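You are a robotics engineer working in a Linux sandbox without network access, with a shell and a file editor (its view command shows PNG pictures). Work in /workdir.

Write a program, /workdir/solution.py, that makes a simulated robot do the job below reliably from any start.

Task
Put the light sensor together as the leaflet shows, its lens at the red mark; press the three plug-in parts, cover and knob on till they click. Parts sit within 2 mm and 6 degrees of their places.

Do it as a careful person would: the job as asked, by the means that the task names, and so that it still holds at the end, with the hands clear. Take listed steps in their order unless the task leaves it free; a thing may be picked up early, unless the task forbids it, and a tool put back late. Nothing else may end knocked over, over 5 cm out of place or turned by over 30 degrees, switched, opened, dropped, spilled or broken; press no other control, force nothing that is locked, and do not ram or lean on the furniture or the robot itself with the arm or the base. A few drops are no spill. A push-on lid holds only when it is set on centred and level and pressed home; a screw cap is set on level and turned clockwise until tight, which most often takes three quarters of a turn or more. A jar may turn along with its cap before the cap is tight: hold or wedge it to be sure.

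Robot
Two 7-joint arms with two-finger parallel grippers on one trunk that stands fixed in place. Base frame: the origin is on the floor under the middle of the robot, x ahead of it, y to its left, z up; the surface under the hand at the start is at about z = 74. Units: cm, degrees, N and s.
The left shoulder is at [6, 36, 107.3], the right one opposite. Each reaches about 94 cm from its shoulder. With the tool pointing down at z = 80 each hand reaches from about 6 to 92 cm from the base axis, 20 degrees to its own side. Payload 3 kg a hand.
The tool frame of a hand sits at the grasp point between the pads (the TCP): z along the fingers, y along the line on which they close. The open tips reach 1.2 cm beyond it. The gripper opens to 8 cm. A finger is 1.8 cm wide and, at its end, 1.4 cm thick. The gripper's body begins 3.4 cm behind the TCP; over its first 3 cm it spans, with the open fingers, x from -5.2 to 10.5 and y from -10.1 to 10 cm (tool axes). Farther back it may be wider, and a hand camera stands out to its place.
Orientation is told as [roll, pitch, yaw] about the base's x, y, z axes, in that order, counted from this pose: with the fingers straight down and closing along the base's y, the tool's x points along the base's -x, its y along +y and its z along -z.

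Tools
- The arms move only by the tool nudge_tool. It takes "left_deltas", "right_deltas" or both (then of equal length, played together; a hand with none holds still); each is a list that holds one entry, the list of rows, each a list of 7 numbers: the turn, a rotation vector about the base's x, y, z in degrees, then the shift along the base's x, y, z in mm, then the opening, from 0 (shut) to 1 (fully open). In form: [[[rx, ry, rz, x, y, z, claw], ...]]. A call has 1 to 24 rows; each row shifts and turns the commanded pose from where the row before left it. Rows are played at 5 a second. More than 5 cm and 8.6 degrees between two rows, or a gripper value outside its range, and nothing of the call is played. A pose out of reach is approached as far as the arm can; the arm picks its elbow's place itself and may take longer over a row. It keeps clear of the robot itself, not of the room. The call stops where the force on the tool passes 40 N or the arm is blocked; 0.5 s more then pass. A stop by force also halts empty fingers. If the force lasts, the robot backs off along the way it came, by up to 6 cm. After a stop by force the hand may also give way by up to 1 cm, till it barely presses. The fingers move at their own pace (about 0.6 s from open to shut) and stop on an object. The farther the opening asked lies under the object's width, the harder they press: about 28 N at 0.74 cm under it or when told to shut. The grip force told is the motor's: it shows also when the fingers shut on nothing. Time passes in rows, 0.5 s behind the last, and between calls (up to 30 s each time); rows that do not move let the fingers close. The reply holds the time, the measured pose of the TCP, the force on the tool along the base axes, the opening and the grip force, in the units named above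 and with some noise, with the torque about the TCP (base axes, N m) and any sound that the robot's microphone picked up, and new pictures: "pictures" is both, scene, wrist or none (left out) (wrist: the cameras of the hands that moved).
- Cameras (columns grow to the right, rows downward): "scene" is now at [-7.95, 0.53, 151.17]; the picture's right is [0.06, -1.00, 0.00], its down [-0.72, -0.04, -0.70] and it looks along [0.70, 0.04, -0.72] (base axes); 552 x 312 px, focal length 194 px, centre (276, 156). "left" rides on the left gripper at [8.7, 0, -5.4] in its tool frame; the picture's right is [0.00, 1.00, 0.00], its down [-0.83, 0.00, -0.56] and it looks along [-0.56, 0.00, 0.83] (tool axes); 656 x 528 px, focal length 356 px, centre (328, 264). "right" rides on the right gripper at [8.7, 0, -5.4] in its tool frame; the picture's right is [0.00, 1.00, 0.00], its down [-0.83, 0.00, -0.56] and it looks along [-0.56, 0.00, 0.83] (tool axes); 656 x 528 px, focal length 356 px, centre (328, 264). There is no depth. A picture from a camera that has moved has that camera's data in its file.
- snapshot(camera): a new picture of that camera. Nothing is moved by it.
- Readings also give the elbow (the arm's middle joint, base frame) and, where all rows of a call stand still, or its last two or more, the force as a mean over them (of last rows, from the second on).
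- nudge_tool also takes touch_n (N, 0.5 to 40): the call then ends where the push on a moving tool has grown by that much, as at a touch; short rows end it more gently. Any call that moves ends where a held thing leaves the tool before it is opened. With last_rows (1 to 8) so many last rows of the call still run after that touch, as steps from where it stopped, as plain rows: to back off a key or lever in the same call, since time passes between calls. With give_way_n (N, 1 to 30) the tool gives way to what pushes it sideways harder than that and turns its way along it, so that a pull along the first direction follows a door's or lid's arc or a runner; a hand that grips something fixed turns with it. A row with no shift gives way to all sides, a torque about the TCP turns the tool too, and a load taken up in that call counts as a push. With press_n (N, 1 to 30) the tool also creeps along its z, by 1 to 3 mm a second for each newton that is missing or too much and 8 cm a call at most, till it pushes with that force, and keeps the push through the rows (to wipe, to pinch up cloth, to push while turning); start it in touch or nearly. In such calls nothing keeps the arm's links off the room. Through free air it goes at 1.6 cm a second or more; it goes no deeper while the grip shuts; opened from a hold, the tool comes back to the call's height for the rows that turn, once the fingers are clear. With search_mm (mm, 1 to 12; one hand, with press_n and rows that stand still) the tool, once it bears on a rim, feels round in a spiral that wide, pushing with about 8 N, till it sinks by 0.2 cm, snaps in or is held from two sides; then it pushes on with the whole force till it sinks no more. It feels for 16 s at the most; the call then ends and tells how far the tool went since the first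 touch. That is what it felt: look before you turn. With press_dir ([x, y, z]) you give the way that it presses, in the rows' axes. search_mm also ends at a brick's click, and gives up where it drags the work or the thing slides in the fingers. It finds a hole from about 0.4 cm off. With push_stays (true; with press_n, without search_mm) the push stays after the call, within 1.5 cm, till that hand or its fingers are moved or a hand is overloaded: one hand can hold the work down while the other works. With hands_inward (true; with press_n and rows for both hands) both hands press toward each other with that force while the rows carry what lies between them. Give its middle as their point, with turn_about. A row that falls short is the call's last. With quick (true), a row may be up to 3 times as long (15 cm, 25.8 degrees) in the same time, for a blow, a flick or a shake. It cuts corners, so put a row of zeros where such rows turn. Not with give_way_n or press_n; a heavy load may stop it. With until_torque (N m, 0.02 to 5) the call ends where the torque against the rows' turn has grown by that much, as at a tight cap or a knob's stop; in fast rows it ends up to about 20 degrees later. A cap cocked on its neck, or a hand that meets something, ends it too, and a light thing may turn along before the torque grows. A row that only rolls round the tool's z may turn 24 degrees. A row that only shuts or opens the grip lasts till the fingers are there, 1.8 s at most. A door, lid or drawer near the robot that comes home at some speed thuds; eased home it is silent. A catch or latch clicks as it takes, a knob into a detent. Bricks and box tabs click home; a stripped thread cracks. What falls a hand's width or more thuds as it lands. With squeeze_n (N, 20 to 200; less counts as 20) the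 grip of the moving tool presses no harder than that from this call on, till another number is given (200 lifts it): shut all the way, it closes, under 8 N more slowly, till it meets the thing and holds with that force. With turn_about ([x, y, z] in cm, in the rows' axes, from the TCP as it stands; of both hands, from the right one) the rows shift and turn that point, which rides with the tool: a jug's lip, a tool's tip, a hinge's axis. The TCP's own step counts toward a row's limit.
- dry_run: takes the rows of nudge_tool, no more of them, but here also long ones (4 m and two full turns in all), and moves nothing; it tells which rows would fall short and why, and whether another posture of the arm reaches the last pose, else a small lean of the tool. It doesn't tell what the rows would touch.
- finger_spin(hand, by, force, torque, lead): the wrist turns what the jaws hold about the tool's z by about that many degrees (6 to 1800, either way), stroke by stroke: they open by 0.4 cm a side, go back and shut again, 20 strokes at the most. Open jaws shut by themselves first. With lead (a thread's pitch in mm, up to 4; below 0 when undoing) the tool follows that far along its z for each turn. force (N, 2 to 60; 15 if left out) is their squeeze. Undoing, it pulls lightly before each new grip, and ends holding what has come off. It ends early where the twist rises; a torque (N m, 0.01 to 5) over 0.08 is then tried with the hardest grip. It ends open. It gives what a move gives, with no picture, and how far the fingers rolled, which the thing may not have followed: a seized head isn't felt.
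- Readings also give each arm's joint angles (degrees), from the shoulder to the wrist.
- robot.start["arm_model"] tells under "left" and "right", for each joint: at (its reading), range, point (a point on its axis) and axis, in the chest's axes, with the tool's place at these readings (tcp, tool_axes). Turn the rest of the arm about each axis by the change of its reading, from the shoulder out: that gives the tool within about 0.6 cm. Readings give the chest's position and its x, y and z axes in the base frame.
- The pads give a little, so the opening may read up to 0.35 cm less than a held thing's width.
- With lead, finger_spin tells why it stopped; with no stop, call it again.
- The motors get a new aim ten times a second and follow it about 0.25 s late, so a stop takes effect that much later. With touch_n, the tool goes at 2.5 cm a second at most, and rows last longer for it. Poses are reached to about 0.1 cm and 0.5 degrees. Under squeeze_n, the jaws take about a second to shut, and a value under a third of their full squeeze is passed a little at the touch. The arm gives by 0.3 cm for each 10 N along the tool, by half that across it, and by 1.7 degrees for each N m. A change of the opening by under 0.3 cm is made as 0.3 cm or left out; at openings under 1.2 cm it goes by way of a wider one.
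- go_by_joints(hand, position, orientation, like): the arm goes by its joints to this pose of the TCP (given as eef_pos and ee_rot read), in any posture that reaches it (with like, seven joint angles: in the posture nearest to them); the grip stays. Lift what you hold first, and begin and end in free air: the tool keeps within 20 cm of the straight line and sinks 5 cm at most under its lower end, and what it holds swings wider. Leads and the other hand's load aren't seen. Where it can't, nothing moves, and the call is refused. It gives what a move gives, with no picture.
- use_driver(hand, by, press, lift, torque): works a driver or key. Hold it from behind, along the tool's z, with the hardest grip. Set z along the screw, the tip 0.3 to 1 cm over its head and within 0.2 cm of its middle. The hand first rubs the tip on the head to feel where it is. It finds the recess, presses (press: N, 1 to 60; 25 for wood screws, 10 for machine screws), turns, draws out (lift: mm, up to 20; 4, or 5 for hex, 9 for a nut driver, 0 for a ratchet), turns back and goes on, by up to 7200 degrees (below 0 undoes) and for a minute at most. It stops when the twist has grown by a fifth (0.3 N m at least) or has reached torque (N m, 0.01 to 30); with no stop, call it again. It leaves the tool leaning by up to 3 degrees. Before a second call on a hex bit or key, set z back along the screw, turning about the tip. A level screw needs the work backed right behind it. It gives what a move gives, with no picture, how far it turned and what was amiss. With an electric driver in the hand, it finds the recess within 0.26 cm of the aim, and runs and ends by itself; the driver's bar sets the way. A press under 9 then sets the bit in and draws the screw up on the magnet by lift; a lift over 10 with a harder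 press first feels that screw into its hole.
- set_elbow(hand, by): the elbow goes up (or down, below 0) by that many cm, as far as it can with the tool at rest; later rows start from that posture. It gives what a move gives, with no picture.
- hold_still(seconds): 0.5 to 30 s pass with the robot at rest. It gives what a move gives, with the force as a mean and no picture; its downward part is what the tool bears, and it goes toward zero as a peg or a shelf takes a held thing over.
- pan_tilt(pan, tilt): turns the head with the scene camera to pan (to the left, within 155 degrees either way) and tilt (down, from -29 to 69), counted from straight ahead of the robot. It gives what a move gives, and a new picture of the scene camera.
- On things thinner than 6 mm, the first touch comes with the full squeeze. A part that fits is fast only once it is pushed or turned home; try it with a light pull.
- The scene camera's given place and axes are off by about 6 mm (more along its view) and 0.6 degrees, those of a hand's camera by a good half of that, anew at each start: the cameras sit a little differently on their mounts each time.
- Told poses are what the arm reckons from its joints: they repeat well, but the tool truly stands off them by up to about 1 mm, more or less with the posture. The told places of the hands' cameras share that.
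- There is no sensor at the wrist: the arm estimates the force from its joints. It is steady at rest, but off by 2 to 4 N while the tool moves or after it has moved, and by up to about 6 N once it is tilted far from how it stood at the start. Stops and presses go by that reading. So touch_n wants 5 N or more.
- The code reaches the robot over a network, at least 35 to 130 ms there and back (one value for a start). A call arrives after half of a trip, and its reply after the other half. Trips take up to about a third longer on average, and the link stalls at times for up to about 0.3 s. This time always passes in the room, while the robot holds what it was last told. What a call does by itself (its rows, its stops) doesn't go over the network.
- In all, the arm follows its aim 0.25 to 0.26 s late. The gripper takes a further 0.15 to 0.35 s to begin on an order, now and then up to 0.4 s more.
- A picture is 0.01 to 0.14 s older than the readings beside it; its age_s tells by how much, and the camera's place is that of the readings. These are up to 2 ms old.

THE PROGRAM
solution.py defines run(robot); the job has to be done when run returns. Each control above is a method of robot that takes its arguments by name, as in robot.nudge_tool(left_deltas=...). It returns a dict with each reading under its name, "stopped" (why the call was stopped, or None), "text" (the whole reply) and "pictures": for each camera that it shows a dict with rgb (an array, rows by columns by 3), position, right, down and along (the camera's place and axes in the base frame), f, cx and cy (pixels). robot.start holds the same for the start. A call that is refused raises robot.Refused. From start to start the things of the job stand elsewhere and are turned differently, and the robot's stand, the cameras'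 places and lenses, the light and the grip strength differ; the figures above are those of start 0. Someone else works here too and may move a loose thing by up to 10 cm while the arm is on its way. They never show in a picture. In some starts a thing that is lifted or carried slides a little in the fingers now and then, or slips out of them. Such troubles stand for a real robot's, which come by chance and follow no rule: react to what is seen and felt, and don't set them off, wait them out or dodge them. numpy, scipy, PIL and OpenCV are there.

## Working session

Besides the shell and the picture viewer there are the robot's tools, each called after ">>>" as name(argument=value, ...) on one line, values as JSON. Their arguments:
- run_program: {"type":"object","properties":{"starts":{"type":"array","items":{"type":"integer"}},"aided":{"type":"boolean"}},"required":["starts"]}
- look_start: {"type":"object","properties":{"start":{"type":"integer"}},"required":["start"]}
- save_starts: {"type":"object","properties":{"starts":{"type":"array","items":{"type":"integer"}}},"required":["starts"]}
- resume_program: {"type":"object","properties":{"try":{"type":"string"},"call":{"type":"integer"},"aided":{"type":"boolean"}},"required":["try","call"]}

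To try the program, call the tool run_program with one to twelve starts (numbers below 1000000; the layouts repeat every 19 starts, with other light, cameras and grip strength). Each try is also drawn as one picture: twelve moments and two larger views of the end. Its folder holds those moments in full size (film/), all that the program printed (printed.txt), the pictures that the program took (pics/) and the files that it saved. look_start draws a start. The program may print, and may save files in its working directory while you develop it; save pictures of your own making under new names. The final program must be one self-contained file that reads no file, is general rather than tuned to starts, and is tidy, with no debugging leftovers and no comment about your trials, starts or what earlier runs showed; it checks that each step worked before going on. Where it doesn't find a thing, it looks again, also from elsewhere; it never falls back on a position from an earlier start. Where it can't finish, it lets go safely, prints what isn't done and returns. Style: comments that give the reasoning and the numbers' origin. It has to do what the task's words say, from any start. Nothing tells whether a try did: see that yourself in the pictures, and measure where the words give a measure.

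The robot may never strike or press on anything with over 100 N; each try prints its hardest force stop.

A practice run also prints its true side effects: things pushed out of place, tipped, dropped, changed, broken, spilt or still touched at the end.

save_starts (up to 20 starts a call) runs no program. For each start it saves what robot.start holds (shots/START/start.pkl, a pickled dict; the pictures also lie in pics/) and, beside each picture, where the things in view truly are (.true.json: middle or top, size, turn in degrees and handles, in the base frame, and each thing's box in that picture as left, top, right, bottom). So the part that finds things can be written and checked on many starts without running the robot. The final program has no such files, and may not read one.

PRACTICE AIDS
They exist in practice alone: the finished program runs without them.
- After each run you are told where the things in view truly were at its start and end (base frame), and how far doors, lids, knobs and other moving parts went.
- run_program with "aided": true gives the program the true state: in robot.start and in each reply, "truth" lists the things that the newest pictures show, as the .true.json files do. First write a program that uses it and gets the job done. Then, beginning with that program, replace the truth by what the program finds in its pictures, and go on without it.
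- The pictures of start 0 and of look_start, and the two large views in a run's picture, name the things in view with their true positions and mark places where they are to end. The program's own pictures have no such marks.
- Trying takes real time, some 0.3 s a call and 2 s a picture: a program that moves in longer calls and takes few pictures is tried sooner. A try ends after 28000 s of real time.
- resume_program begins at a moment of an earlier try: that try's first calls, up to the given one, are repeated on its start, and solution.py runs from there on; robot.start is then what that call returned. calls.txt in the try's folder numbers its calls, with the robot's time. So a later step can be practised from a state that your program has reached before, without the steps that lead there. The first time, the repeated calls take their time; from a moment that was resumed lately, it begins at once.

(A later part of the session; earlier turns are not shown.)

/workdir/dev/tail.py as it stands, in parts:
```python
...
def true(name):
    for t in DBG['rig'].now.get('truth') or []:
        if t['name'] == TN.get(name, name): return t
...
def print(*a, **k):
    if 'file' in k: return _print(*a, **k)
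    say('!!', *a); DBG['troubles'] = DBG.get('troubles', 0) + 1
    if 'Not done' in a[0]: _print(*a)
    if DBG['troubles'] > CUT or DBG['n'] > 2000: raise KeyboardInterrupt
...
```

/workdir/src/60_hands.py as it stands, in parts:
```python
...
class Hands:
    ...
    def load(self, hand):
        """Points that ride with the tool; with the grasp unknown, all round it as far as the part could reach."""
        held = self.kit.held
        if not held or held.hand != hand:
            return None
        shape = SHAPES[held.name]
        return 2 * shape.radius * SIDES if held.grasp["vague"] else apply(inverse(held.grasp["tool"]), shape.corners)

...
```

```bash
cd /workdir; cat src/70_work.py
```

```text
# --------------------------------------------------------------------------
# The work
# --------------------------------------------------------------------------

TOUCH = 6   # N; the force reading is off by up to 4 N while the tool moves
CLICKING = (*SOCKETS, "cover", "knob")
# Where fingertips press a part home (in its own axes), the line they close on, and their opening.
# The fuse is pressed off its middle, clear of the taller trimmer; the cover on both sides of the shaft.
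PRESSES = {"board": ((0, 0, 4.2), X, 0), "relay": ((0, 0, 2.3), X, 0), "fuse": ((0, -0.3, 1.9), X, 0), "plug": ((0, 0, 2.1), X, 0),
           "lens panel": ((0, 0, 3.46), Y, 0), "socket panel": ((0, 0, 3.46), Y, 0), "cover": ((0, 0, 2.67), Y, 3.0),
           "knob": ((0, 0, 1.3), X, 0)}
MOST_ROUTE_COST = 5.5  # about that of two fingertip holds in a tight spot; beyond it a part is better laid out first
MOST_STEPS = 30        # for one part; without troubles it takes three to seven


class Assembler(Hands):
    def __init__(self, rig, kit):
        super().__init__(rig, kit)
        self.views, self.resting, self.trying = [], None, None
        self.clicked, self.pressed, self.moved = set(), Counter(), Counter()

    # ---- finding

    def loose(self):
        return [name for name in MAIN_STUFF if name not in self.kit.seated]

    def look_around(self):
        """Finds everything afresh. A part that hides under another only shows once that one is known, hence two rounds."""
        views = self.survey()
        self.kit.calibrate(views)
        for name in self.loose():
            if name in self.kit.places and not self.kit.search(name, views).settle(self.kit.places[name], reaches=(1, 0.7)).likely():
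                del self.kit.places[name]
        for name in 2 * self.loose():
            if name not in self.kit.places:
                self.kit.find(name, views)

    def hunt(self, name):
        """Looks over the whole kit for a part, then closely into the base and round the parts that might hide it."""
        self.look_around()
        for shape, place in [(SHAPES["base"], self.kit.base)] + [
                (SHAPES[other], self.kit.places[other]) for other in self.loose() if other in self.kit.places]:
            if name in self.kit.places or self.kit.find(name, self.close_ups(shape, place, 3)):
                return
        self.kit.ruled_out.clear()
        raise Trouble(f"the {name} isn't seen")

    def examine(self, name):
        """Close pictures of a part, wherever it is now; they also show whether its neighbours have stayed."""
        if name not in self.kit.places:
            self.hunt(name)
        spot = self.kit.middle(name)
        self.views = self.close_ups(SHAPES[name], self.kit.places[name], 4 if name in PANELS else 3)
        if not self.kit.refit(name, self.views) and not self.kit.find(name, self.views):
            self.kit.ruled_out.append((name, spot))
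        if name not in self.kit.places or np.linalg.norm(self.kit.middle(name) - spot) > 3:
            raise Trouble(f"the {name} isn't where it was thought to be")
        for other in self.loose():
            if other != name and other in self.kit.places and self.kit.has_gone(other, self.views):
                self.kit.find(other, self.views)

    def check_hold(self):
        """Measures how the part sits in the fingers now."""
        name, hand, grasp = self.kit.held
        view = self.look(hand)
        if self.rig.opening(hand) < SHUT:
            self.lay_below_hand()
            raise Trouble(f"the {name} has slipped out of the {hand} hand")
        grasp["vague"] |= not self.grips(hand, grasp)
        if not grasp["vague"]:
            self.kit.held = Held(name, hand, self.kit.measure_hold(name, grasp, view))

    def grips(self, hand, grasp):
        """The pads give, so the opening may read up to 0.35 cm under the width."""
        return max(0 if grasp["vague"] else grasp["width"] - 0.45, SHUT) <= self.rig.opening(hand) < grasp["width"] + 0.15

    def lay_below_hand(self):
        """The held part has been let go or lost: it will be looked for straight below."""
        name, hand, grasp = self.kit.held
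        place = self.tool(hand) @ inverse(grasp["tool"])
        lift = Room(self.kit, self.kit.bodies()).coarse.lift(apply(place, SHAPES[name].corners), 0)
        self.kit.places[name], self.kit.held = shifted(place, lift * Z), None
        self.kit.ruled_out.clear()

    # ---- picking up, handing over, putting down

    def pick(self, name, hand, grasp):
        self.take_turn(hand)
        self.trying, self.rig.asked[hand] = (hand, grasp["way"]), min(grasp["width"] + 2 * grasp["gap"] + 2, FULL_OPENING)
        self.travel(hand, backed(self.kit.places[name] @ grasp["tool"], APPROACH))
        view = self.look(hand)
        before, search = self.kit.places[name], self.kit.search(name, [view], expected=True)
        fit = search.settle(before, firmness(0.1, 3), (3, 2, 1, 0.7))
        hidden = fit.seen < 0.3 * SHAPES[name].radius ** 2
        if not hidden and ((fit.colour < 0.1 and fit.outline < 0.6)
                           or np.linalg.norm(apply(fit.place - before, SHAPES[name].middle)) > 0.2):
            raise Trouble(f"the {name} has moved")
        search = self.kit.search(name, self.views + [view])
        place = self.kit.places[name] = self.kit.rested(name, search, search.settle(before, firmness(0.1, 3), (1, 0.7)).place)
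        self.rig.grip(hand, grasp["width"] + 2 * grasp["gap"])
        self.slide_onto(hand, name, place, grasp)
        self.close_on(hand, name, place, grasp)
        self.resting = self.kit.places.pop(name)
        self.kit.offered.discard(name)
        lift = Room(self.kit, self.kit.obstacles()).hand_lift(self.tool(hand)[None], grasp["width"], self.load(hand))[0]
        self.line(hand, shifted(self.tool(hand), Z * np.clip(lift + CLEARANCE, 2, 5)), 0.5)
        self.check_hold()

    def slide_onto(self, hand, name, place, grasp):
        """Lines the open fingers up just short of the part and feels forward to the grasp."""
        goal = place @ grasp["tool"]
        clear = TIP + 0.3 - apply(inverse(grasp["tool"]), SHAPES[name].corners)[:, 2].min()
        self.exactly(hand, backed(goal, min(clear, APPROACH)))
        ahead = goal[:3, 2] * ((goal - self.tool(hand))[:3, 3] @ goal[:3, 2])
        left = self.rig.probe(hand, ahead, TOUCH, 0.15)
        if left > 0.2:
            self.line(hand, backed(goal, APPROACH), 1)
            raise Trouble(f"the fingers met something {left:.1f} cm short of the {name}")

    def close_on(self, hand, name, place, grasp):
        grasp = grasp.copy()
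        grasp["tool"] = inverse(place) @ self.tool(hand)
        self.rig.grip(hand, 0)
        if not self.grips(hand, grasp):
            self.let_go(hand, grasp)
            raise Trouble(f"the fingers didn't close on the {name} as planned")
        self.kit.held = Held(name, hand, grasp)

    def let_go(self, hand, grasp):
        """Opens no wider than there is room for, and draws the fingers back along themselves."""
        self.rig.grip(hand, max(grasp["width"], self.rig.opening(hand)) + 2 * grasp["gap"])
        self.line(hand, backed(self.tool(hand), APPROACH), 0.7)

    def hand_over(self, route):
        name, giver, _ = self.kit.held
        taker, take = other_hand(giver), route.final.copy()
        self.trying, take["gap"] = (taker, take["way"]), HANDOVER_GAP
        self.travel(giver, route.meeting @ self.kit.held.grasp["tool"])
        self.check_hold()
        give = self.kit.held.grasp
        give["gap"], place = HANDOVER_GAP, self.tool(giver) @ inverse(give["tool"])
        if give["vague"] or fingers_apart(np.array([give]), np.array([take]), SWEEP_SKIN)[0] < 0.03:
            self.trying = None
            raise Trouble(f"the {name} has slid in the {giver} hand")
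        # The taker comes in from its own side and judges the part by pictures of its own, a few cm apart.
        stage = backed(place @ take["tool"], 6)
        self.rig.asked[taker] = min(take["width"] + 3, FULL_OPENING)
        try:
            self.travel(taker, shifted(stage, 14 * side_of(taker)))
            views = []
            for tool in (stage @ pose(3 * Y), stage @ pose(-3 * Y), stage @ pose(3.5 * Z)):
                self.line(taker, tool, 2)
                views.append(self.look(taker))
            search = self.kit.search(name, views, expected=True)
            fit = search.by_edges([place, shifted(place, -0.3 * Z), search.polish(place, 0.3).place], 4)
            if fit.outline < CLEAR_OUTLINE:
                raise Trouble(f"the {taker} hand doesn't see the {name}")
            self.rig.grip(taker, take["width"] + 2 * take["gap"])
            self.slide_onto(taker, name, fit.place, take)
            self.close_on(taker, name, fit.place, take)
        except Trouble:
            self.withdraw(taker)
            raise
        self.resting = None
        self.let_go(giver, give)
        self.withdraw(giver)
        self.check_hold()

    def withdraw(self, hand):
        """Away from the other hand, and to rest."""
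        if not self.rests(hand):
            back = backed(self.tool(hand), 3)
            self.rig.follow(hand, [self.told(hand, back), self.told(hand, shifted(back, 14 * side_of(hand)))])
        self.park(hand)

    def free_spot(self, name, near):
        """Flat ground with room all round, on the near side of the kit."""
        relief = Room(self.kit, self.kit.obstacles(name)).coarse
        flat = cv2.morphologyEx(relief.heights, cv2.MORPH_GRADIENT, np.ones((3, 3), np.uint8)) < 0.05
        room = cv2.distanceTransform(flat.astype(np.uint8), cv2.DIST_L2, 5) * relief.cell
        spots = np.stack([*(np.indices(room.shape) * relief.cell + relief.corner[:, None, None]), relief.heights], -1)
        x, y, z = np.moveaxis(spots - self.kit.tray[:3, 3], -1, 0)
        worth = np.minimum(room, SHAPES[name].radius + 3) - 0.03 * np.linalg.norm(spots - near, axis=-1)
        worth[(x < -18) | (x > 2) | (np.abs(y) > 20) | (z > 0.1)] = -np.inf
        return spots[np.unravel_index(worth.argmax(), worth.shape)]

    def put_down(self):
        """Sets the held part on a free spot, as it lay before or else with the fingers straight down."""
        name, hand, grasp = self.kit.held
        self.take_turn(hand)
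        spot = self.free_spot(name, self.tool(hand)[:3, 3])
        axes = DOWN if self.resting is None else self.resting[:3, :3] @ grasp["tool"][:3, :3]
        middle = apply(inverse(grasp["tool"]), SHAPES[name].middle)
        tools = np.array([pose(spot, turn(Z, yaw) @ axes) @ pose(-middle) for yaw in range(0, 360, 30)])
        tools[:, 2, 3] += Room(self.kit, self.kit.obstacles()).hand_lift(tools, grasp["width"], self.load(hand)) + CLEARANCE
        goal = tools[self.planner.postures(hand, tools, self.rig.joints(hand))[1].argmin()]
        self.travel(hand, goal)
        self.rig.probe(hand, (spot[2] - goal[2, 3]) * Z, TOUCH, 0.15)
        self.lay_below_hand()
        self.moved[name] += 1
        self.kit.offered.discard(name)
        grasp["gap"] = 0.6
        self.let_go(hand, grasp)

    # ---- seating

    def aim(self, final, height):
        """The tool's pose that has the held part so high above its seat."""
        name, _, grasp = self.kit.held
        if grasp["vague"]:
            raise Trouble(f"the {name} has turned in the fingers")
        return self.kit.seat(name) @ pose(height * Z, TWINS[name][final["twin"]]) @ grasp["tool"]

    def height(self):
        name, hand, grasp = self.kit.held
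        return (inverse(self.kit.seat(name)) @ self.tool(hand) @ inverse(grasp["tool"]))[2, 3]

    def insert(self, final):
        name, hand, _ = self.kit.held
        entry, short, clicks = ENTRY[name], final["short"], self.rig.clicks
        self.take_turn(hand)
        self.trying = hand, final["way"]
        self.kit.offered.add(name)
        self.travel(hand, self.aim(final, max(entry, 3) + 1))
        self.check_hold()
        for attempt in range(3):
            self.exactly(hand, self.aim(final, entry + 0.3))
            self.check_hold()
            self.exactly(hand, self.aim(final, entry + 0.2))
            self.rig.probe(hand, -Z * (self.height() - short + 0.15), TOUCH + 2)
            if self.height() > entry - 0.2 and attempt:
                self.rig.play(hand, np.zeros((2, 6)), press_n=8, press_dir=[0, 0, -1], search_mm=3)
                self.rig.probe(hand, 0.1 * Z, TOUCH)
            if self.height() < entry - 0.2:
                break
        else:
            self.line(hand, self.aim(final, entry + 1), 0.5)
            raise Trouble(f"the {name} doesn't go in")
        if name in CLICKING and short < 0.1 and (self.rig.clicks > clicks or self.rig.push(hand, self.height())):
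            self.clicked.add(name)
        grasp = self.kit.held.grasp
        grasp["gap"] = final["gap"]
        self.kit.places[name], self.kit.held = self.kit.seat(name) @ pose(axes=TWINS[name][final["twin"]]), None
        self.let_go(hand, grasp)

    def press_home(self, name):
        spot, closing, opening = PRESSES[name]
        seat, high = self.kit.seat(name), max(self.kit.miss(name)[1], 0)
        tools = backed(np.array([seat @ pose(spot, tool_axes(-Z, s * closing)) for s in SIGNS]), TIP + high + 0.5)
        costs = np.array([self.planner.postures(hand, tools, self.rig.joints(hand))[1] + self.rests(hand) for hand in HANDS])
        k, way = np.unravel_index(costs.argmin(), costs.shape)
        hand, tool = HANDS[k], tools[way]
        self.take_turn(hand)
        self.rig.asked[hand] = opening
        self.travel(hand, shifted(tool, 2 * Z))
        self.look(hand)
        self.exactly(hand, tool)
        if name not in CLICKING:
            self.rig.probe(hand, -Z * (high + 1.5), 2 * TOUCH)
        elif self.rig.push(hand, high + 0.5):
            self.clicked.add(name)
        self.pressed[name] += 1
        self.line(hand, shifted(tool, 2 * Z), 1)

    # ---- deciding

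    def holds(self, name, grasps=None):
        place = self.kit.places[name]
        return self.planner.picks(name, place, all_grasps(name) if grasps is None else grasps, self.kit.obstacles(name))

    def lay_out(self, name, holds):
        """Takes a part up to move it to a free spot, by a pinch at any angle if no grasp on its faces is good."""
        pinched = self.holds(name, pinches(name, self.kit.places[name]))
        options = [(grasp["cost"] + 1.5 * grasp["vague"], hand, grasp) for choice in (holds, pinched)
                   for hand, grasps in choice.items() for grasp in np.sort(grasps, order="cost")[:1]]
        if options:
            self.pick(name, *min(options, key=lambda option: option[0])[1:])
            self.put_down()
        return bool(options)

    def neighbours(self, name):
        """The loose parts near one, nearest first, each with its distance from it and whether it lies on top."""
        points, found = apply(self.kit.places[name], skin(SHAPES[name], 0.3)), []
        for other in set(self.loose()) & set(self.kit.places) - {name}:
            shape, place = SHAPES[other], self.kit.places[other]
            distance = shape.distance(apply(inverse(place), points)).min()
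            above = shape.hides(apply(inverse(place), points), apply(inverse(place), points.mean(0) + 100 * Z))
            found.append((distance, other, above.mean() > 0.1))
        return sorted(found)

    def fetch(self, name):
        """Takes a part up for its seat. Where that goes badly, it or what is in the way is moved to a free spot first."""
        neighbours = self.neighbours(name)
        blockers = [other for _, other, on_top in neighbours if on_top and self.moved[other] < 2]
        if not blockers:
            holds = self.holds(name)
            route = self.planner.route(name, holds, self.kit.obstacles(name))
            if route and route.cost < MOST_ROUTE_COST + 2 * self.moved[name]:
                return self.pick(name, route.hand, route.grasp)
            if self.lay_out(name, holds):
                return
            blockers = [other for distance, other, _ in neighbours if distance < 6]
        for other in sorted(blockers, key=self.moved.__getitem__):
            self.examine(other)
            if self.lay_out(other, self.holds(other)):
                return
        raise Trouble(f"the {name} can't be taken from where it lies")

    def carry_on(self):
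        name, hand, grasp = self.kit.held
        grasps = np.array([grasp])
        grasps["cost"] = np.minimum(grip_cost(name, grasps)[0], 4)
        route = self.planner.route(name, {hand: grasps}, self.kit.obstacles())
        if route is None:
            self.put_down()
        elif route.meeting is None:
            self.insert(route.final)
        else:
            self.hand_over(route)

    def attend(self, name):
        """Looks at a part that no hand holds, and then counts it seated, presses it home or fetches it."""
        self.examine(name)
        aside, high, angle = self.kit.miss(name)
        # The task allows 0.2 cm and 6 degrees; without a click to go by, some of that is kept for the pictures' error.
        share = 1 if name in self.clicked else 0.7
        home = max(aside / 0.2, high / 0.2, angle / 6) < share
        if home and (name not in CLICKING or name in self.clicked or self.pressed[name] > 1):
            self.kit.seated.append(name)
        elif aside < 0.25 and high < ENTRY[name] - 0.1 and angle < 8 and self.pressed[name] < 3:
            self.press_home(name)
        else:
            self.pressed[name] = 0
            self.clicked.discard(name)
            self.fetch(name)

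    def install(self, name):
        """Takes one step after another toward seating a part, each by what was last seen; tells whether it is seated."""
        self.planner.failures.clear()
        troubles = 0
        for _ in range(MOST_STEPS):
            try:
                self.trying, held = None, self.kit.held
                if not self.kit.calibrated or (troubles >= 3 and not held):
                    troubles = 0
                    self.look_around()
                elif not held:
                    self.attend(name)
                elif held.name != name or held.grasp["vague"] or troubles >= 2:
                    self.put_down()
                else:
                    self.carry_on()
                troubles = 0
            except Trouble as trouble:
                print(f"{name}: {trouble}")
                troubles += 1
                self.planner.failures[self.trying] += 4 if isinstance(trouble, OutOfReach) else 1
                with contextlib.suppress(Trouble):
                    if self.kit.held:
                        self.check_hold()
            if name in self.kit.seated:
                return True
        return False

    def stand_clear(self):
        with contextlib.suppress(Trouble):
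            if self.kit.held:
                self.put_down()
        for hand in sorted(HANDS, key=self.rests):
            with contextlib.suppress(Trouble):
                self.park(hand)


def first_sight(rig):
    """The kit board's rough place, from the pictures at the start or else from others with the head turned."""
    views = [View(rig.now, source) for source in rig.now["pictures"]]
    for pan in (25, -25, 0):
        score, tray = find_tray(views)
        if score > 0.3:
            return tray
        rig.call("pan_tilt", pan=pan, tilt=50)
        views.append(View(rig.now, "scene"))


def run(robot):
    rig = Rig(robot)
    tray = first_sight(rig)
    if tray is None:
        print("Not done: the kit isn't seen, so nothing was put together.")
        return
    work = Assembler(rig, Kit(tray))
    done = list(itertools.takewhile(work.install, SEATS))
    work.stand_clear()
    if len(done) < len(SEATS):
        print("Not done:", ", ".join(list(SEATS)[len(done):]))
```

```bash
cd /workdir; cat src/00_head.py src/20_shapes.py src/55_kit.py; cat dev/tail.py
```

```text
import contextlib
import functools
import itertools
from collections import Counter
from typing import NamedTuple

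import cv2
import numpy as np
from scipy.ndimage import gaussian_filter
from scipy.spatial import ConvexHull
from scipy.spatial.transform import Rotation

HANDS = ("left", "right")
X, Y, Z = np.eye(3)


# --------------------------------------------------------------------------
# The kit. Sizes are in cm, measured by fitting these solids to close-up
# pictures from several sides. Every thing has the axes that it has in the
# finished sensor: x across, y along it toward the red mark, z up from its
# underside. So each seat is a plain shift from the base.
# --------------------------------------------------------------------------

TABLE_HEIGHT = 74.0  # as the task gives it; pictures then put it right
TRAY_HALF, TRAY_THICKNESS, LEAFLET_HALF = (11.0, 25.0), 0.8, 21.0
PINS = ((-1.625, 3.7), (1.625, -2.2))
SOCKETS = {"relay": (2.48, 0.54, 0.79), "fuse": (-1.55, 0.79, 0.19), "plug": (-3.3, 0.84, 0.39)}  # y, half sizes
SIGNS = (-1, 1)
SLAB = stack([(11.01, 25.03, -TRAY_THICKNESS), (11.01, 25.03, -0.11), (10.75, 24.77, 0)], "tray")


def tray_solids():
    """The kit board with the nest of the base and the holders that the parts came in."""
    solids = [SLAB] + frame(0, 0, 2.68, 5.575, 0.775, (0, 0.75), "grey")
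    for y, (_, half_x, half_y) in zip((-10.5, -15.8, -21.1), SOCKETS.values()):
        solids += frame(4.5, y, half_x + 0.03, half_y + 0.03, 0.275, (0, 0.46), "grey")
    for x, side in itertools.product((-4.0, 4.5), SIGNS):
        solids += [box((x + side * inner, x + side * 2.29), y, (0, 1.395), "grey")
                   for inner, y in ((1.42, (19.84, 20.28)), (2.01, (20.28, 20.72)), (1.42, (20.72, 21.16)))]
    return solids + [box((2.73, 6.28), (y - 0.27, y + 0.27), (0, 0.75), "grey") for y in (9.78, 15.24)]


def base_solids():
    """Floor, red mark, low walls, ledges for the board, slotted posts and two pins."""
    solids = [box(2.6, 5.5, (0, 0.25), "grey"), box(1.1, (3.0, 4.4), (0.25, 0.265), "red")]
    for s in SIGNS:
        solids += [box((s * 2.31, s * 2.6), 5.5, (0.25, 1.35), "grey"),
                   box((s * 1.86, s * 2.31), 4.0, (0.25, 0.79), "grey")]
        solids += [box((s * inner, s * 2.245), (t * y0, t * y1), (0.25, 3.77), "grey") for t in SIGNS
                   for inner, y0, y1 in ((1.615, 4.515, 4.81), (2.0, 4.81, 5.2), (1.615, 5.2, 5.5))]
    return solids + [rod(Z, (x, y, 0), [(0.2, 0.25), (0.2, 1.2), (0.12, 1.45)], "grey", 12) for x, y in PINS]


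def board_solids():
    """The circuit board: trimmer with its shaft, three sockets, two holes for the pins."""
    solids = [box(2.2, 4.3, (0, 0.16), "board"), box(0.7, 0.7, (0.16, 2.36), "blue", 0.06),
              rod(Z, (0, 0, 0), [(0.3, 2.36), (0.3, 4.05), (0.2, 4.2)], "metal", 16)]
    for y, half_x, half_y in SOCKETS.values():
        solids += frame(0, y, half_x, half_y, 0.18, (0.16, 0.76), "dark")
    return solids + [rod(Z, (x, y, 0), [(0.25, 0.1), (0.25, 0.175)], "hole", 12) for x, y in PINS]


def plug_in_solids(name, half_x, half_y, top, stuff, foot_stuff):
    """A rounded body on a chamfered foot, 0.04 smaller all round than its socket."""
    x, y = SOCKETS[name][1] - 0.04, SOCKETS[name][2] - 0.04
    return [box(half_x, half_y, (0.6, top), stuff, 0.07),
            stack([(x - 0.07, y - 0.07, 0), (x, y, 0.15), (x, y, 0.6)], foot_stuff)]


def panel_plate(stuff):
    return stack([(1.865, 0.075, 0), (1.942, 0.15, 0.085), (1.942, 0.15, 3.458)], stuff)


def cover_solids():
    """Lid with the hole for the shaft, and two walls, each with a label."""
    return ([box(2.6, 5.5, (2.42, 2.67), "blue"), rod(Z, (0, 0, 0), [(0.4, 2.6), (0.4, 2.685)], "hole")]
            + [box((s * 2.6, s * 2.615), 1.82, (0.53, 1.96), "white") for s in SIGNS]
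            + [box((s * 2.31, s * 2.6), 5.5, (0, 2.42), "blue") for s in SIGNS])


PANELS = ("lens panel", "socket panel")
BOSS = (0, 0, 1.805)  # where the lens and the connector stand on their plates: a little above the middle
UPSIDE_DOWN = pose(3.458 * Z, turn(Y, 180))  # a panel turned over within its own outline
SHAPES = {
    "tray": Shape(tray_solids(), 0.25),
    "base": Shape(base_solids(), 0.2),
    "board": Shape(board_solids()),
    "relay": Shape(plug_in_solids("relay", 0.74, 0.995, 2.3, "orange", "dark"), 0.1),
    "fuse": Shape(plug_in_solids("fuse", 0.95, 0.25, 1.9, "yellow", "metal"), 0.1),
    "plug": Shape(plug_in_solids("plug", 1.01, 0.55, 2.1, "green", "dark")
                  + [rod(Z, (x, 0, 0), [(0.17, 2.05), (0.17, 2.11)], "metal", 8) for x in (-0.75, -0.25, 0.25, 0.75)], 0.1),
    "lens panel": Shape([panel_plate("red"), rod(Y, BOSS, [(1.12, 0.15), (1.12, 0.69), (1.06, 0.745)], "dark", 24),
                         rod(Y, BOSS, [(0.96, 0.745), (0.7, 0.84), (0.35, 0.9)], "red")], 0.12),
    "socket panel": Shape([panel_plate("slate"), rod(-Y, BOSS, [(0.917, 0.15), (0.917, 0.45)], "metal", 6, 30),
                           rod(-Y, BOSS, [(0.607, 0.45), (0.607, 1.45)], "metal", 16),
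                           rod(-Y, BOSS, [(0.452, 1.35), (0.452, 1.46)], "hole", 12)], 0.12),
    "cover": Shape(cover_solids(), 0.25),
    "knob": Shape([rod(Z, (0, 0, 0), [(0.81, 0), (0.81, 1.2), (0.74, 1.3)], "dark"),
                   rod(Z, (0, 0, 0), [(0.56, 1.3), (0.56, 1.315)], "white")], 0.1),
}
# The leaflet's card leans back from its foot. Only that foot is measured, so the card is taken wider than it is.
LEAFLET = Shape([Solid([(x, s * (LEAFLET_HALF + 4), z) for s in SIGNS
                        for x, z in ((-0.3, 0), (13.7, 26.5), (19.3, 26.5), (19.3, 0))], "print")], 5)
LEAFLET_FOOT = Shape([Solid([(x, s * 17, z) for s in SIGNS for x, z in ((0, 0), (0.02, 0.05), (0.1, 0))], "print")], 0.5)
# Other things lie on the table well to the sides of the kit board; the hands stay above this guess at them.
BYSTANDERS = Shape([box(40, (s * 35, s * 70), (-1, 9), "print") for s in SIGNS], 20)
# The table stands in a corner: the walls are this far ahead of the kit board's middle and to its right.
WALL_AHEAD, WALL_RIGHT = 40, 72
# A loose part may have been moved unseen, so what travels also stays above the height that those have.
STRAYS = Shape([box(25, 35, (0, 2.2), "print")], 20)
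# The leaflet's order, and where each part goes in the base's axes.
SEATS = {"board": (0, 0, 0.79), **{name: (0, y, 0.96) for name, (y, _, _) in SOCKETS.items()},
         "lens panel": (0, 5.005, 0.25), "socket panel": (0, -5.005, 0.25), "cover": (0, 0, 1.39), "knob": (0, 0, 4.2)}
# How far above its seat a part first meets what guides it in.
ENTRY = {"board": 0.7, **dict.fromkeys(SOCKETS, 0.6), **dict.fromkeys(PANELS, 3.52), "cover": 2.4, "knob": 0.8}
# The turns that leave a part looking and fitting the same.
TWIN_STEPS = {"relay": 180, "fuse": 180, "plug": 180, "cover": 180, "knob": 15}
TWINS = {name: [turn(Z, yaw) for yaw in range(0, 360, TWIN_STEPS.get(name, 360))] for name in SHAPES}


# --------------------------------------------------------------------------
# What is known of the kit, and how pictures keep that up to date
# --------------------------------------------------------------------------

SLIDE_COST = 1.5  # cm of edge that have to speak for a part having slid 1 cm or turned 10 degrees in the fingers


class Held(NamedTuple):
    name: str
    hand: str
    grasp: np.void  # as measured: its "tool" is where the hand truly has the part


class Kit:
    def __init__(self, tray):
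        self.tray = self.base = tray
        self.leaflet = shifted(tray, (TRAY_HALF[0] + 2, 0, -TRAY_THICKNESS))  # as near as it could stand, till it is seen
        self.places, self.seated, self.held, self.ruled_out = {}, [], None, []
        self.offered = set()  # the parts that were last brought to their seats, in or not
        self.calibrated = False
        self.mounts = {hand: np.eye(4) for hand in HANDS}
        self.errors = {hand: np.eye(4) for hand in HANDS}  # from the told tool to the true one, as last seen
        self.whites = dict.fromkeys(HANDS)

    @property
    def table(self):
        return self.tray[2, 3] - TRAY_THICKNESS

    def seat(self, name):
        """Where a part belongs. The board has some play on its pins, so what goes onto it follows the board."""
        if "board" in self.seated and name in (*SOCKETS, "knob"):
            off = to_twist(inverse(self.seat("board")) @ self.places["board"]) * (1, 1, 0, 0, 0, 1)
            return self.base @ from_twist(off) @ pose(SEATS[name])
        return self.base @ pose(SEATS[name])

    def bodies(self, *without):
        fixed = [(SHAPES["tray"], self.tray), (SHAPES["base"], self.base), (LEAFLET, self.leaflet)]
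        return fixed + [(SHAPES[name], place) for name, place in self.places.items() if name not in without]

    def obstacles(self, *without):
        return self.bodies(*without) + [(BYSTANDERS, self.tray)]

    def calibrate(self, views):
        """Fits the kit board, the base and how both cameras sit, all at once; then finds the leaflet."""
        level, shapes = firmness(1, (0.1, 0.1, 2)), [SHAPES["tray"], SHAPES["base"]]
        blinds = [view.blinds([]) for view in views]
        (rough,), _ = adjust([Shape([SLAB], 0.5)], [find_tray(views)[1]], [level], views, blinds, (8, 8, 6, 4, 3, 2), mounts=True)
        blinds = [view.blinds([(shape, rough) for shape in shapes]) for view in views]
        ways = [rough, rough @ pose(axes=turn(Z, 180))]
        tray = max(ways, key=lambda way: adjust(shapes[:1], [way], [level], views, blinds, (2, 1))[1][0])
        for view in views:
            view.balance([(shapes[0], tray)], None)
            self.whites[view.source] = view.white
        if self.calibrated:  # parts may hide the red mark by now
            base = min(ways, key=lambda way: angle_between(way, self.base))
        else:
            mark = np.array([(x, y, 0.25) for x in (-0.6, 0, 0.6) for y in (3.3, 3.7, 4.1)])
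            red = EVIDENCE[STUFFS.index("red")]
            base = max(ways, key=lambda way: sum(red[view.read(view.cells, view.project(apply(way, mark)))].sum() for view in views))
        built = {name: inverse(self.base) @ self.places[name] for name in self.seated}
        bodies = [*zip(shapes, (tray, base)), *((SHAPES[name], base @ place) for name, place in built.items())]
        (tray, base), found = adjust(shapes, [tray, base], [level, firmness(0.2, (0.1, 0.1, 1))], views,
                                     [view.blinds(bodies) for view in views], (2, 1.5, 1, 1, 0.7, 0.7, 0.7), mounts=True, slack=True)
        if found[0] < 0.5 or (found[1] < 0.5 and not built):
            raise Trouble("the kit board and the base aren't clearly seen")
        self.tray, self.base, self.leaflet, self.calibrated = tray, base, find_leaflet(views, tray)[1], True
        self.places.update({name: base @ place for name, place in built.items()})
        self.mounts.update({view.source: view.mount for view in views})

    def see(self, reading, hand):
        """The hand's picture, its camera placed by the kit board and the base in it."""
        view = View(reading, hand, self.mounts[hand])
        bodies = self.bodies()
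        if self.held:
            bodies.append((SHAPES[self.held.name], view.tools[self.held.hand] @ inverse(self.held.grasp["tool"])))
        anchors = bodies[:2] + [(SHAPES[name], self.places[name]) for name in self.seated]
        adjust(*zip(*anchors), [None] * len(anchors), [view], [view.blinds(bodies)], (4, 3, 2, 1.5, 1, 0.7, 0.7), slack=True)
        view.balance(bodies, self.whites[hand])
        self.whites[hand], self.errors[hand] = view.white, view.tool @ inverse(view.tools[hand])
        return view

    def has_shifted(self, views):
        """Whether the outlines of the kit board and the base lie on hardly more edges than by chance."""
        support = count = 0
        for view in views:
            blinds = view.blinds(self.bodies())
            for shape, place in self.bodies()[:2]:
                points, ways, outline = view.edges(shape, place, blinds)
                if outline.any():
                    support, count = support + view.support(points[outline][None], ways[outline], blinds)[0], count + outline.sum()
        return count > 300 and support < 0.2 * count

    def search(self, name, views, expected=False):
        return Search(name, views, self.bodies(name), self.tray, expected)

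    def find(self, name, views):
        """Looks for a part anywhere in the views, but for spots that a closer look has ruled out."""
        self.places.pop(name, None)
        if self.in_seat(name, views):
            return True
        search, fits = self.search(name, views), []
        for spot in search.spots(Room(self, self.bodies()).coarse, 5):
            if all(np.linalg.norm(spot - empty) > 2 for part, empty in self.ruled_out if part == name):
                fits.append(search.around(spot)[0])
                if fits[-1].sure():
                    break
        best = max(filter(Fit.likely, fits), key=Fit.merit, default=None)
        if best:
            self.places[name] = best.place
        return name in self.places

    def refit(self, name, views):
        """Fits a part about where it was last seen; tells whether it is still there."""
        if self.in_seat(name, views):
            return True
        search, place = self.search(name, views), self.places[name]
        fit = max(search.settle(place), search.look_alikes(search.polish(place, 0.2).place)[0], key=Fit.merit)
        if not fit.sure():
            fit = max(fit, search.around(apply(place, search.pivot))[0], key=Fit.merit)
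        there = fit.likely() or (fit.colour > 0.5 and fit.outline > 0.33)  # in dim light a rim may vanish in shade
        if there:
            self.places[name] = self.rested(name, search, search.right_way_up(fit.place) if name in PANELS else fit.place)
        return there

    def in_seat(self, name, views):
        """Whether a part that was brought to its seat shows in it, at whatever height."""
        if name not in self.offered:
            return False
        search = self.search(name, views, expected=True)
        fit = search.by_edges([self.seat(name) @ pose(high * Z) @ way for high in np.arange(0, ENTRY[name], 0.3)
                               for way in [np.eye(4)] + [UPSIDE_DOWN] * (name in PANELS)], 2)
        there = fit.outline > CLEAR_OUTLINE and fit.colour > -0.1
        if there:
            self.places[name] = search.right_way_up(fit.place) if name in PANELS else fit.place
        return there

    def has_gone(self, name, views):
        """For a part that the views weren't aimed at: only good sight of the bare spot counts."""
        fit = self.search(name, views).settle(self.places[name], firmness(0.1, 3), (2, 1))
        return fit.seen > SHAPES[name].radius ** 2 and fit.colour < 0

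    def middle(self, name):
        return apply(self.places[name], SHAPES[name].middle)

    def rested(self, name, search, place):
        flat = laid_flat(name, place, self.tray)
        if flat is None:
            return place
        return search.settle(flat, firmness((0.2, 0.2, 0.01), (0.1, 0.1, 5), flat[:3, :3].T), (1, 0.7, 0.7)).place

    def miss(self, name):
        """How far a part is from its seat: cm aside, cm too high, and degrees."""
        seat, place, middle = self.seat(name), self.places[name], SHAPES[name].middle
        off = apply(inverse(seat) @ place, middle) - middle
        angle = min(angle_between(seat @ pose(axes=twin), place) for twin in TWINS[name])
        return np.linalg.norm(off[:2]), off[2], tilts(place @ pose(axes=DOWN)) if name == "knob" else angle

    def measure_hold(self, name, grasp, view):
        """The grasp as a picture of the holding hand shows it.

        The pads centre and square the part, so it can only have sunk, been drawn in, and turned between them.
        In its own shade little may show, so it takes clear edges to believe in that."""
        shape, tool, blinds = SHAPES[name], view.tool, view.blinds(self.bodies())
        place = tool @ inverse(squared(grasp))
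        shifts = np.vstack([np.arange(0, 1.2, 0.04)[:, None] * (tool[:3, 1] * tool[2, 1] - Z),
                            np.arange(0.04, 0.9, 0.04)[:, None] * -tool[:3, 2]])
        pivot, best = apply(place, grip_cost(name, np.array([grasp]))[1][0]), (-np.inf, None)
        for angle in range(-21, 22, 3):
            turned = turned_about(place, pivot, turn(tool[:3, 1], angle))
            points, ways, _ = view.edges(shape, turned, np.full_like(blinds, np.inf))
            if len(points):
                worth = (view.support(points + (shifts @ view.camera[:3, :3])[:, None], ways, blinds) * shape.spacing
                         - SLIDE_COST * np.sqrt(np.linalg.norm(shifts, axis=1) + abs(angle) / 10))
                best = max(best, (worth.max(), shifted(turned, shifts[worth.argmax()])), key=lambda option: option[0])
        firm = firmness((0.05, 0.02, 0.05), (1, 2.5, 1), grasp["tool"][:3, :3])
        (place,), _ = adjust([shape], [place if best[1] is None else best[1]], [firm], [view], [blinds], (1.5, 1, 0.7, 0.7))
        grasp = grasp.copy()
        grasp["tool"] = inverse(place) @ tool
        return grasp


def squared(grasp):
    """The grasp's tool pose with the faces flat on the pads and midway between them."""
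    local = inverse(grasp["clamp"]) @ grasp["tool"]
    closing = Y * np.sign(local[1, 1])
    return grasp["clamp"] @ pose(local[:3, 3] * (1, 0, 1), tool_axes(local[:3, 2] * (1, 0, 1), closing))


# ---- development logging
import pickle, time, traceback
np.set_printoptions(precision=2, suppress=True, linewidth=200)
LOG = open('log.txt', 'w'); DBG = dict(rig=None, n=0, pics=0, kit=None, t0=time.process_time()); SHOTS = []
def say(*a):
    print(f"{DBG['n']:3d}", *a, file=LOG, flush=True)
def tw(T): return np.r_[T[:3, 3], Rotation.from_matrix(T[:3, :3]).as_rotvec(degrees=True)]
def wrap(cls, name, before=None, after=None):
    f = getattr(cls, name)
    def g(self, *a, **k):
        if before: before(self, *a, **k)
        r = f(self, *a, **k)
        if after: after(self, r, *a, **k)
        return r
    setattr(cls, name, g)
def _call(self, r, control, **k):
    DBG['n'] += 1; DBG['rig'] = self; n = self.now; DBG['F'] = max(DBG.get('F', 0), n['left_force'][2], n['right_force'][2])
    snd = [l for l in n['text'].split('\n') if 'heard' in l or 'short' in l]
    if snd or (r and 'as much as was asked' not in r): say('  CALL', control, (r or '')[:150], str(snd)[:200])
wrap(Rig, 'call', after=_call)
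wrap(Rig, 'probe', before=lambda s, h, sh, f, step=0: DBG.update(p0=s.tool(h)), after=lambda s, r, h, sh, f, step=0: say(f'  probe {h} {np.linalg.norm(sh):.2f} F{f} left {r:.2f} drift', np.cross((s.tool(h) - DBG['p0'])[:3, 3], unit(sh)), 'stop' if s.now['stopped'] else '', s.now[h + '_force']))
wrap(Rig, 'push', before=lambda s, h, w: DBG.update(p0=s.tool(h)), after=lambda s, r, h, w: say(f'  push {h} way {w:.2f} {r} moved', (s.tool(h) - DBG['p0'])[:3, 3], 'maxF', DBG.pop('F', 0), s.now[h + '_force']))
def _reach(s, r, h, p):
    DBG['n'] += 1
    if not r: say('  NOREACH', h, tw(p[-1]), s.joints(h))
wrap(Rig, 'in_reach', after=_reach)
wrap(Rig, 'grip', after=lambda s, r, h, o: say(f'  grip {h} {o:.2f} -> {s.opening(h)} {s.now[h + "_grip_force"]}N') if o == 0 else None)
def _see(self, v, reading, hand):
    DBG['pics'] += 1; v.number = DBG['n']
    SHOTS.append(dict(n=DBG['n'], hand=hand, jpg=cv2.imencode('.jpg', reading['pictures'][hand]['rgb'][..., ::-1], [1, 95])[1], pic={k: x for k, x in reading['pictures'][hand].items() if k != 'rgb'},
                      reading={k: x for k, x in reading.items() if k not in ('pictures', 'text')}, mount=v.mount, slack=v.slack, white=v.white, places=dict(self.places), seated=list(self.seated),
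                      held=self.held and (self.held.name, self.held.hand, self.held.grasp.copy()), tray=self.tray, base=self.base, leaflet=self.leaflet))
wrap(Kit, 'see', after=_see)
def _settle(self, r, *a, **k): DBG['fit'] = r
wrap(Search, 'settle', after=_settle)
def _alikes(self, r, *a): DBG['alikes'] = ' '.join(f'{f.colour:.2f}/{f.outline:.2f}/{f.merit() / (abs(r[0].merit()) + 1e-6):.2f}' for f in r[:2])
wrap(Search, 'look_alikes', after=_alikes)
def fs(): f = DBG['fit']; return f'fit {f.gain:.1f}/{f.colour:.2f}/{f.outline:.2f}'
TN = {'cover':'sensor cover','board':'circuit board','plug':'terminal plug','fuse':'blade fuse','knob':'trimmer knob'}
def true(name):
    for t in DBG['rig'].now.get('truth') or []:
        if t['name'] == TN.get(name, name): return t
def where(kit, name):
    if name not in kit.places: return None
    t = true(name); m = kit.middle(name)
    return f"{m} t{tilts(kit.places[name] @ pose(axes=DOWN)):.0f}" + (f" (err {m - t['centre']} t{t.get('tilt', 0):.0f})" if t and 'centre' in t else '')
wrap(Kit, 'find', after=lambda s, r, name, views: say('find', name, where(s, name), DBG.pop('alikes', '')))
wrap(Kit, 'refit', after=lambda s, r, name, views: say('refit', name, r, where(s, name), DBG.pop('alikes', ''), np.array(s.miss(name)) if s.miss(name)[0] < 1 else ''))
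def _hold(self, r, name, grasp, view):
    say('  hold', name, tw(inverse(squared(grasp)) @ r['tool']), f"c{grip_cost(name, np.array([r]))[0][0]:.2f}", view.openings[view.source], *([f"err {apply(view.tool @ inverse(r['tool']), SHAPES[name].middle) - t['centre']}"] if (t := true(name)) and 'centre' in t else []))
    if SHOTS: SHOTS[-1]['held'] = (name, view.source, r.copy())
wrap(Kit, 'measure_hold', after=_hold)
wrap(Kit, 'calibrate', after=lambda s, r, v: (say('cal', tw(s.tray), tw(inverse(s.tray) @ s.base), tw(s.leaflet)), DBG.update(kit=s)))
def gd(name, g): return f"{'xyz'[np.abs(g['clamp'][:3, 1]).argmax()]}{g['width']:.1f} c{grip_cost(name, np.array([g]))[0][0]:.2f} g{g['gap']:.2f} s{g['short']:.2f}"
wrap(Planner, 'route', after=lambda s, r, name, *a, **k: say('route', name, r and (f"{r.cost:.2f} {r.hand} {gd(name, r.grasp)} > {gd(name, r.final)} t{tilts(r.final['tool']):.0f}" + ('' if r.meeting is None else ' H'))))
for _m in ('pick', 'hand_over', 'insert', 'put_down', 'press_home', 'survey', 'install', 'hunt', 'lay_out'):
    wrap(Assembler, _m, before=lambda s, *a, _m=_m, **k: say(_m.upper(), *[x for x in a if isinstance(x, str)]))
wrap(Rig, 'repose', after=lambda s, r, h, t, j: say('  repose', h, j, s.joints(h) - j) if np.abs(s.joints(h) - j).max() > 25 else None)
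wrap(Search, 'by_edges', after=lambda s, r, *a: DBG.update(fit=r, alikes=f'edges {r.colour:.2f}/{r.outline:.2f}'))
wrap(Search, 'right_way_up', after=lambda s, r, p: DBG.update(alikes=DBG.get('alikes', '') + ' FLIP' * int(angle_between(r, p) > 90)))
wrap(Kit, 'has_gone', after=lambda s, r, name, v: say('gone', name, fs()) if r else None)
wrap(Assembler, 'slide_onto', before=lambda s, h, n, p, g: say('  onto', h, n, fs(), gd(n, g), 'vague' * int(g['vague'])))
_print = print
def print(*a, **k):
    if 'file' in k: return _print(*a, **k)
    say('!!', *a); DBG['troubles'] = DBG.get('troubles', 0) + 1
    if 'Not done' in a[0]: _print(*a)
    if DBG['troubles'] > CUT or DBG['n'] > 2000: raise KeyboardInterrupt
CUT = 16
_run = run
def run(robot):
    try:
        globals().get('_resume', _run)(robot)
    except KeyboardInterrupt:
        _print('CUT OFF')
    except Exception:
        say(traceback.format_exc()); raise
    finally:
        _print(DBG['n'], 'calls', DBG.get('troubles', 0), 'troubles', DBG['kit'] and len(DBG['kit'].seated), 'seated')
        say('END pics', DBG['pics'], 'cpu', round(time.process_time() - DBG['t0']))
        pickle.dump(SHOTS, open('shots.pkl', 'wb'))
```

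```bash
cd /workdir; ls runs | tail -15; ls runs/016_start41 runs/016_start41/film; grep -n -B12 -A12 'blocked' runs/016_start41/log.txt | head -80; cat runs/016_start41/printed.txt | head -30
```

```text
013_start24
013_start25
013_start31
013_start32
015_start31
016_start38
016_start39
016_start40
016_start41
016_start42
016_start43
016_start44
016_start45
016_start46
016_start47
runs/016_start41:
calls.txt
film
film.png
log.txt
pics
printed.txt
shots.pkl
solution.py

runs/016_start41/film:
00_0s.png
01_36s.png
02_93s.png
03_138s.png
04_195s.png
05_274s.png
06_381s.png
07_532s.png
08_731s.png
09_861s.png
10_1009s.png
11_1126s.png
158-578 route socket panel 2.01 right x3.9 c0.43 g0.50 s0.00 > y0.3 c0.32 g0.35 s0.12 t15 H
159-578 PICK socket panel right
160-584   onto right socket panel fit 30.2/0.67/0.66 x3.9 c0.43 g0.50 s0.00 
161-592   probe right 0.85 F6 left -0.05 drift [ 0.01 -0.04 -0.  ]  [-0.5, -0.2, 2.5]
162-593   grip right 0.00 -> 3.75 43.2N
163-595   hold socket panel [-0.01 -0.01 -0.05 -0.38  0.01  0.48] c0.43 3.75 err [-0.08  0.07 -0.01]
164-595 route socket panel 1.77 right x3.9 c0.43 g0.50 s0.00 > y0.3 c0.26 g0.35 s0.04 t0 H
165-595 HAND_OVER
166-598   hold socket panel [ 0.   -0.   -0.01 -0.27 -0.19  0.44] c0.43 3.75 err [-0.12 -0.04 -0.01]
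167-607   onto left socket panel fit 5.3/0.47/0.63 y0.3 c0.26 g0.35 s0.04 
168-615   probe left 0.95 F6 left 0.09 drift [-0.  0. -0.]  [1.3, 0.9, 1.8]
169-616   grip left 0.00 -> 0.2 42.8N
170:619   CALL nudge_tool stopped in row 5 (right hand): the arm was blocked (forearm on something outside); the commanded pose is now the measured one []
171:621   CALL nudge_tool stopped in row 4 (right hand): the arm was blocked; the commanded pose is now the measured one []
172:621 !! socket panel: stopped in row 4 (right hand): the arm was blocked; the commanded pose is now the measured one
173-622   hold socket panel [-0.01 -0.01  0.09 -0.18  0.23 -0.44] c0.26 0.2 err [-0.01  0.14 -0.05]
174-622 route socket panel 1.16 left y0.3 c0.26 g0.35 s0.04 > y0.3 c0.26 g0.35 s0.05 t0
175-622 INSERT
176:624   CALL nudge_tool stopped in row 3 (right hand): the arm was blocked; the commanded pose is now the measured one []
177:624 !! socket panel: stopped in row 3 (right hand): the arm was blocked; the commanded pose is now the measured one
178-625   hold socket panel [-0.01 -0.01  0.01 -0.02  0.23 -0.2 ] c0.25 0.2 err [-0.02  0.15 -0.05]
179-625 PUT_DOWN
180:627   CALL nudge_tool stopped in row 3 (right hand): the arm was blocked; the commanded pose is now the measured one []
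181:627 !! socket panel: stopped in row 3 (right hand): the arm was blocked; the commanded pose is now the measured one
182-628   hold socket panel [-0.01 -0.    0.01 -0.11  0.01 -0.47] c0.25 0.2 err [-0.02  0.06 -0.03]
183-628 PUT_DOWN
184:630   CALL nudge_tool stopped in row 3 (right hand): the arm was blocked; the commanded pose is now the measured one []
185:630 !! socket panel: stopped in row 3 (right hand): the arm was blocked; the commanded pose is now the measured one
186-631   hold socket panel [-0.01 -0.    0.01 -0.01  0.01 -0.27] c0.25 0.2 err [-0.02  0.07 -0.03]
187-631 PUT_DOWN
188:633   CALL nudge_tool stopped in row 3 (right hand): the arm was blocked (forearm on something outside); the commanded pose is now the measured one []
189:633 !! socket panel: stopped in row 3 (right hand): the arm was blocked (forearm on something outside); the commanded pose is now the measured one
190-634   hold socket panel [-0.   -0.    0.   -0.02 -0.03 -0.3 ] c0.25 0.2 err [-0.02  0.17 -0.03]
191-634 PUT_DOWN
192:636   CALL nudge_tool stopped in row 3 (right hand): the arm was blocked; the commanded pose is now the measured one []
193:636 !! socket panel: stopped in row 3 (right hand): the arm was blocked; the commanded pose is now the measured one
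194-637   hold socket panel [-0.01 -0.    0.    0.01  0.07 -0.31] c0.25 0.2 err [-0.03  0.08 -0.02]
195-637 PUT_DOWN
196:639   CALL nudge_tool stopped in row 3 (right hand): the arm was blocked; the commanded pose is now the measured one []
197:639 !! socket panel: stopped in row 3 (right hand): the arm was blocked; the commanded pose is now the measured one
198-640   hold socket panel [-0.   -0.    0.    0.   -0.05 -0.28] c0.25 0.2 err [-0.03  0.17 -0.02]
199-640 PUT_DOWN
200:642   CALL nudge_tool stopped in row 3 (right hand): the arm was blocked; the commanded pose is now the measured one []
201:642 !! socket panel: stopped in row 3 (right hand): the arm was blocked; the commanded pose is now the measured one
202-643   hold socket panel [-0.   -0.    0.01  0.01  0.02 -0.33] c0.24 0.2 err [-0.02  0.09 -0.01]
203-643 PUT_DOWN
204:645   CALL nudge_tool stopped in row 3 (right hand): the arm was blocked; the commanded pose is now the measured one []
205:645 !! socket panel: stopped in row 3 (right hand): the arm was blocked; the commanded pose is now the measured one
206-646   hold socket panel [-0.   -0.   -0.    0.02 -0.06 -0.26] c0.24 0.2 err [-0.05  0.09 -0.  ]
207-646 PUT_DOWN
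208:648   CALL nudge_tool stopped in row 3 (right hand): the arm was blocked (forearm on something outside); the commanded pose is now the measured one []
209:648 !! socket panel: stopped in row 3 (right hand): the arm was blocked (forearm on something outside); the commanded pose is now the measured one
210-649   hold socket panel [-0.01 -0.    0.01 -0.02  0.15 -0.36] c0.24 0.2 err [-0.03  0.1   0.  ]
211-649 PUT_DOWN
212:651   CALL nudge_tool stopped in row 3 (right hand): the arm was blocked (forearm on something outside); the commanded pose is now the measured one []
213:651 !! socket panel: stopped in row 3 (right hand): the arm was blocked (forearm on something outside); the commanded pose is now the measured one
214-652   hold socket panel [-0.   -0.    0.    0.01 -0.04 -0.26] c0.24 0.2 err [-0.03  0.09 -0.01]
215-652 PUT_DOWN
216:654   CALL nudge_tool stopped in row 3 (right hand): the arm was blocked (forearm on something outside); the commanded pose is now the measured one []
217:654 !! socket panel: stopped in row 3 (right hand): the arm was blocked (forearm on something outside); the commanded pose is now the measured one
218-655   hold socket panel [-0.    0.    0.    0.   -0.01 -0.37] c0.24 0.2 err [-0.03  0.18 -0.  ]
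219-655 PUT_DOWN
220:657   CALL nudge_tool stopped in row 3 (right hand): the arm was blocked; the commanded pose is now the measured one []
221:657 !! socket panel: stopped in row 3 (right hand): the arm was blocked; the commanded pose is now the measured one
222-658   hold socket panel [-0.   -0.    0.   -0.01  0.02 -0.27] c0.24 0.2 err [-0.03  0.1   0.  ]
223-658 PUT_DOWN
224:660   CALL nudge_tool stopped in row 3 (right hand): the arm was blocked; the commanded pose is now the measured one []
225:660 !! socket panel: stopped in row 3 (right hand): the arm was blocked; the commanded pose is now the measured one
226-661   hold socket panel [-0.   -0.    0.   -0.01  0.05 -0.29] c0.24 0.2 err [-0.04  0.1   0.01]
227-661 PUT_DOWN
228:663   CALL nudge_tool stopped in row 3 (right hand): the arm was blocked; the commanded pose is now the measured one []
229:663 !! socket panel: stopped in row 3 (right hand): the arm was blocked; the commanded pose is now the measured one
230-664   hold socket panel [-0.   -0.    0.   -0.11 -0.08 -0.45] c0.24 0.2 err [-0.04  0.09  0.01]
231-664 PUT_DOWN
232:666   CALL nudge_tool stopped in row 4 (right hand): the arm was blocked; the commanded pose is now the measured one []
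233:666 !! socket panel: stopped in row 4 (right hand): the arm was blocked; the commanded pose is now the measured one
234-667   hold socket panel [-0.   -0.    0.    0.01  0.13 -0.28] c0.24 0.2 err [-0.06  0.13  0.02]
235-667 PUT_DOWN
236:669   CALL nudge_tool stopped in row 3 (right hand): the arm was blocked (forearm on something outside); the commanded pose is now the measured one []
237:669 !! socket panel: stopped in row 3 (right hand): the arm was blocked (forearm on something outside); the commanded pose is now the measured one
CUT OFF
669 calls 17 troubles 5 seated
```

```bash
cd /workdir; ls shots | head -30; ls shots/22 shots/22/pics; python - <<'E'
import json,glob
d=json.load(open(glob.glob('shots/22/pics/*scene*.true.json')[0]))
for t in (d if isinstance(d,list) else d.get('things',d)): print(t)
E
```

```text
0
1
10
11
12
13
14
15
16
17
18
2
3
31
4
5
6
7
8
9ls: cannot access 'shots/22': No such file or directory
ls: cannot access 'shots/22/pics': No such file or directory
Traceback (most recent call last):
  File "<stdin>", line 2, in <module>
IndexError: list index out of range
```

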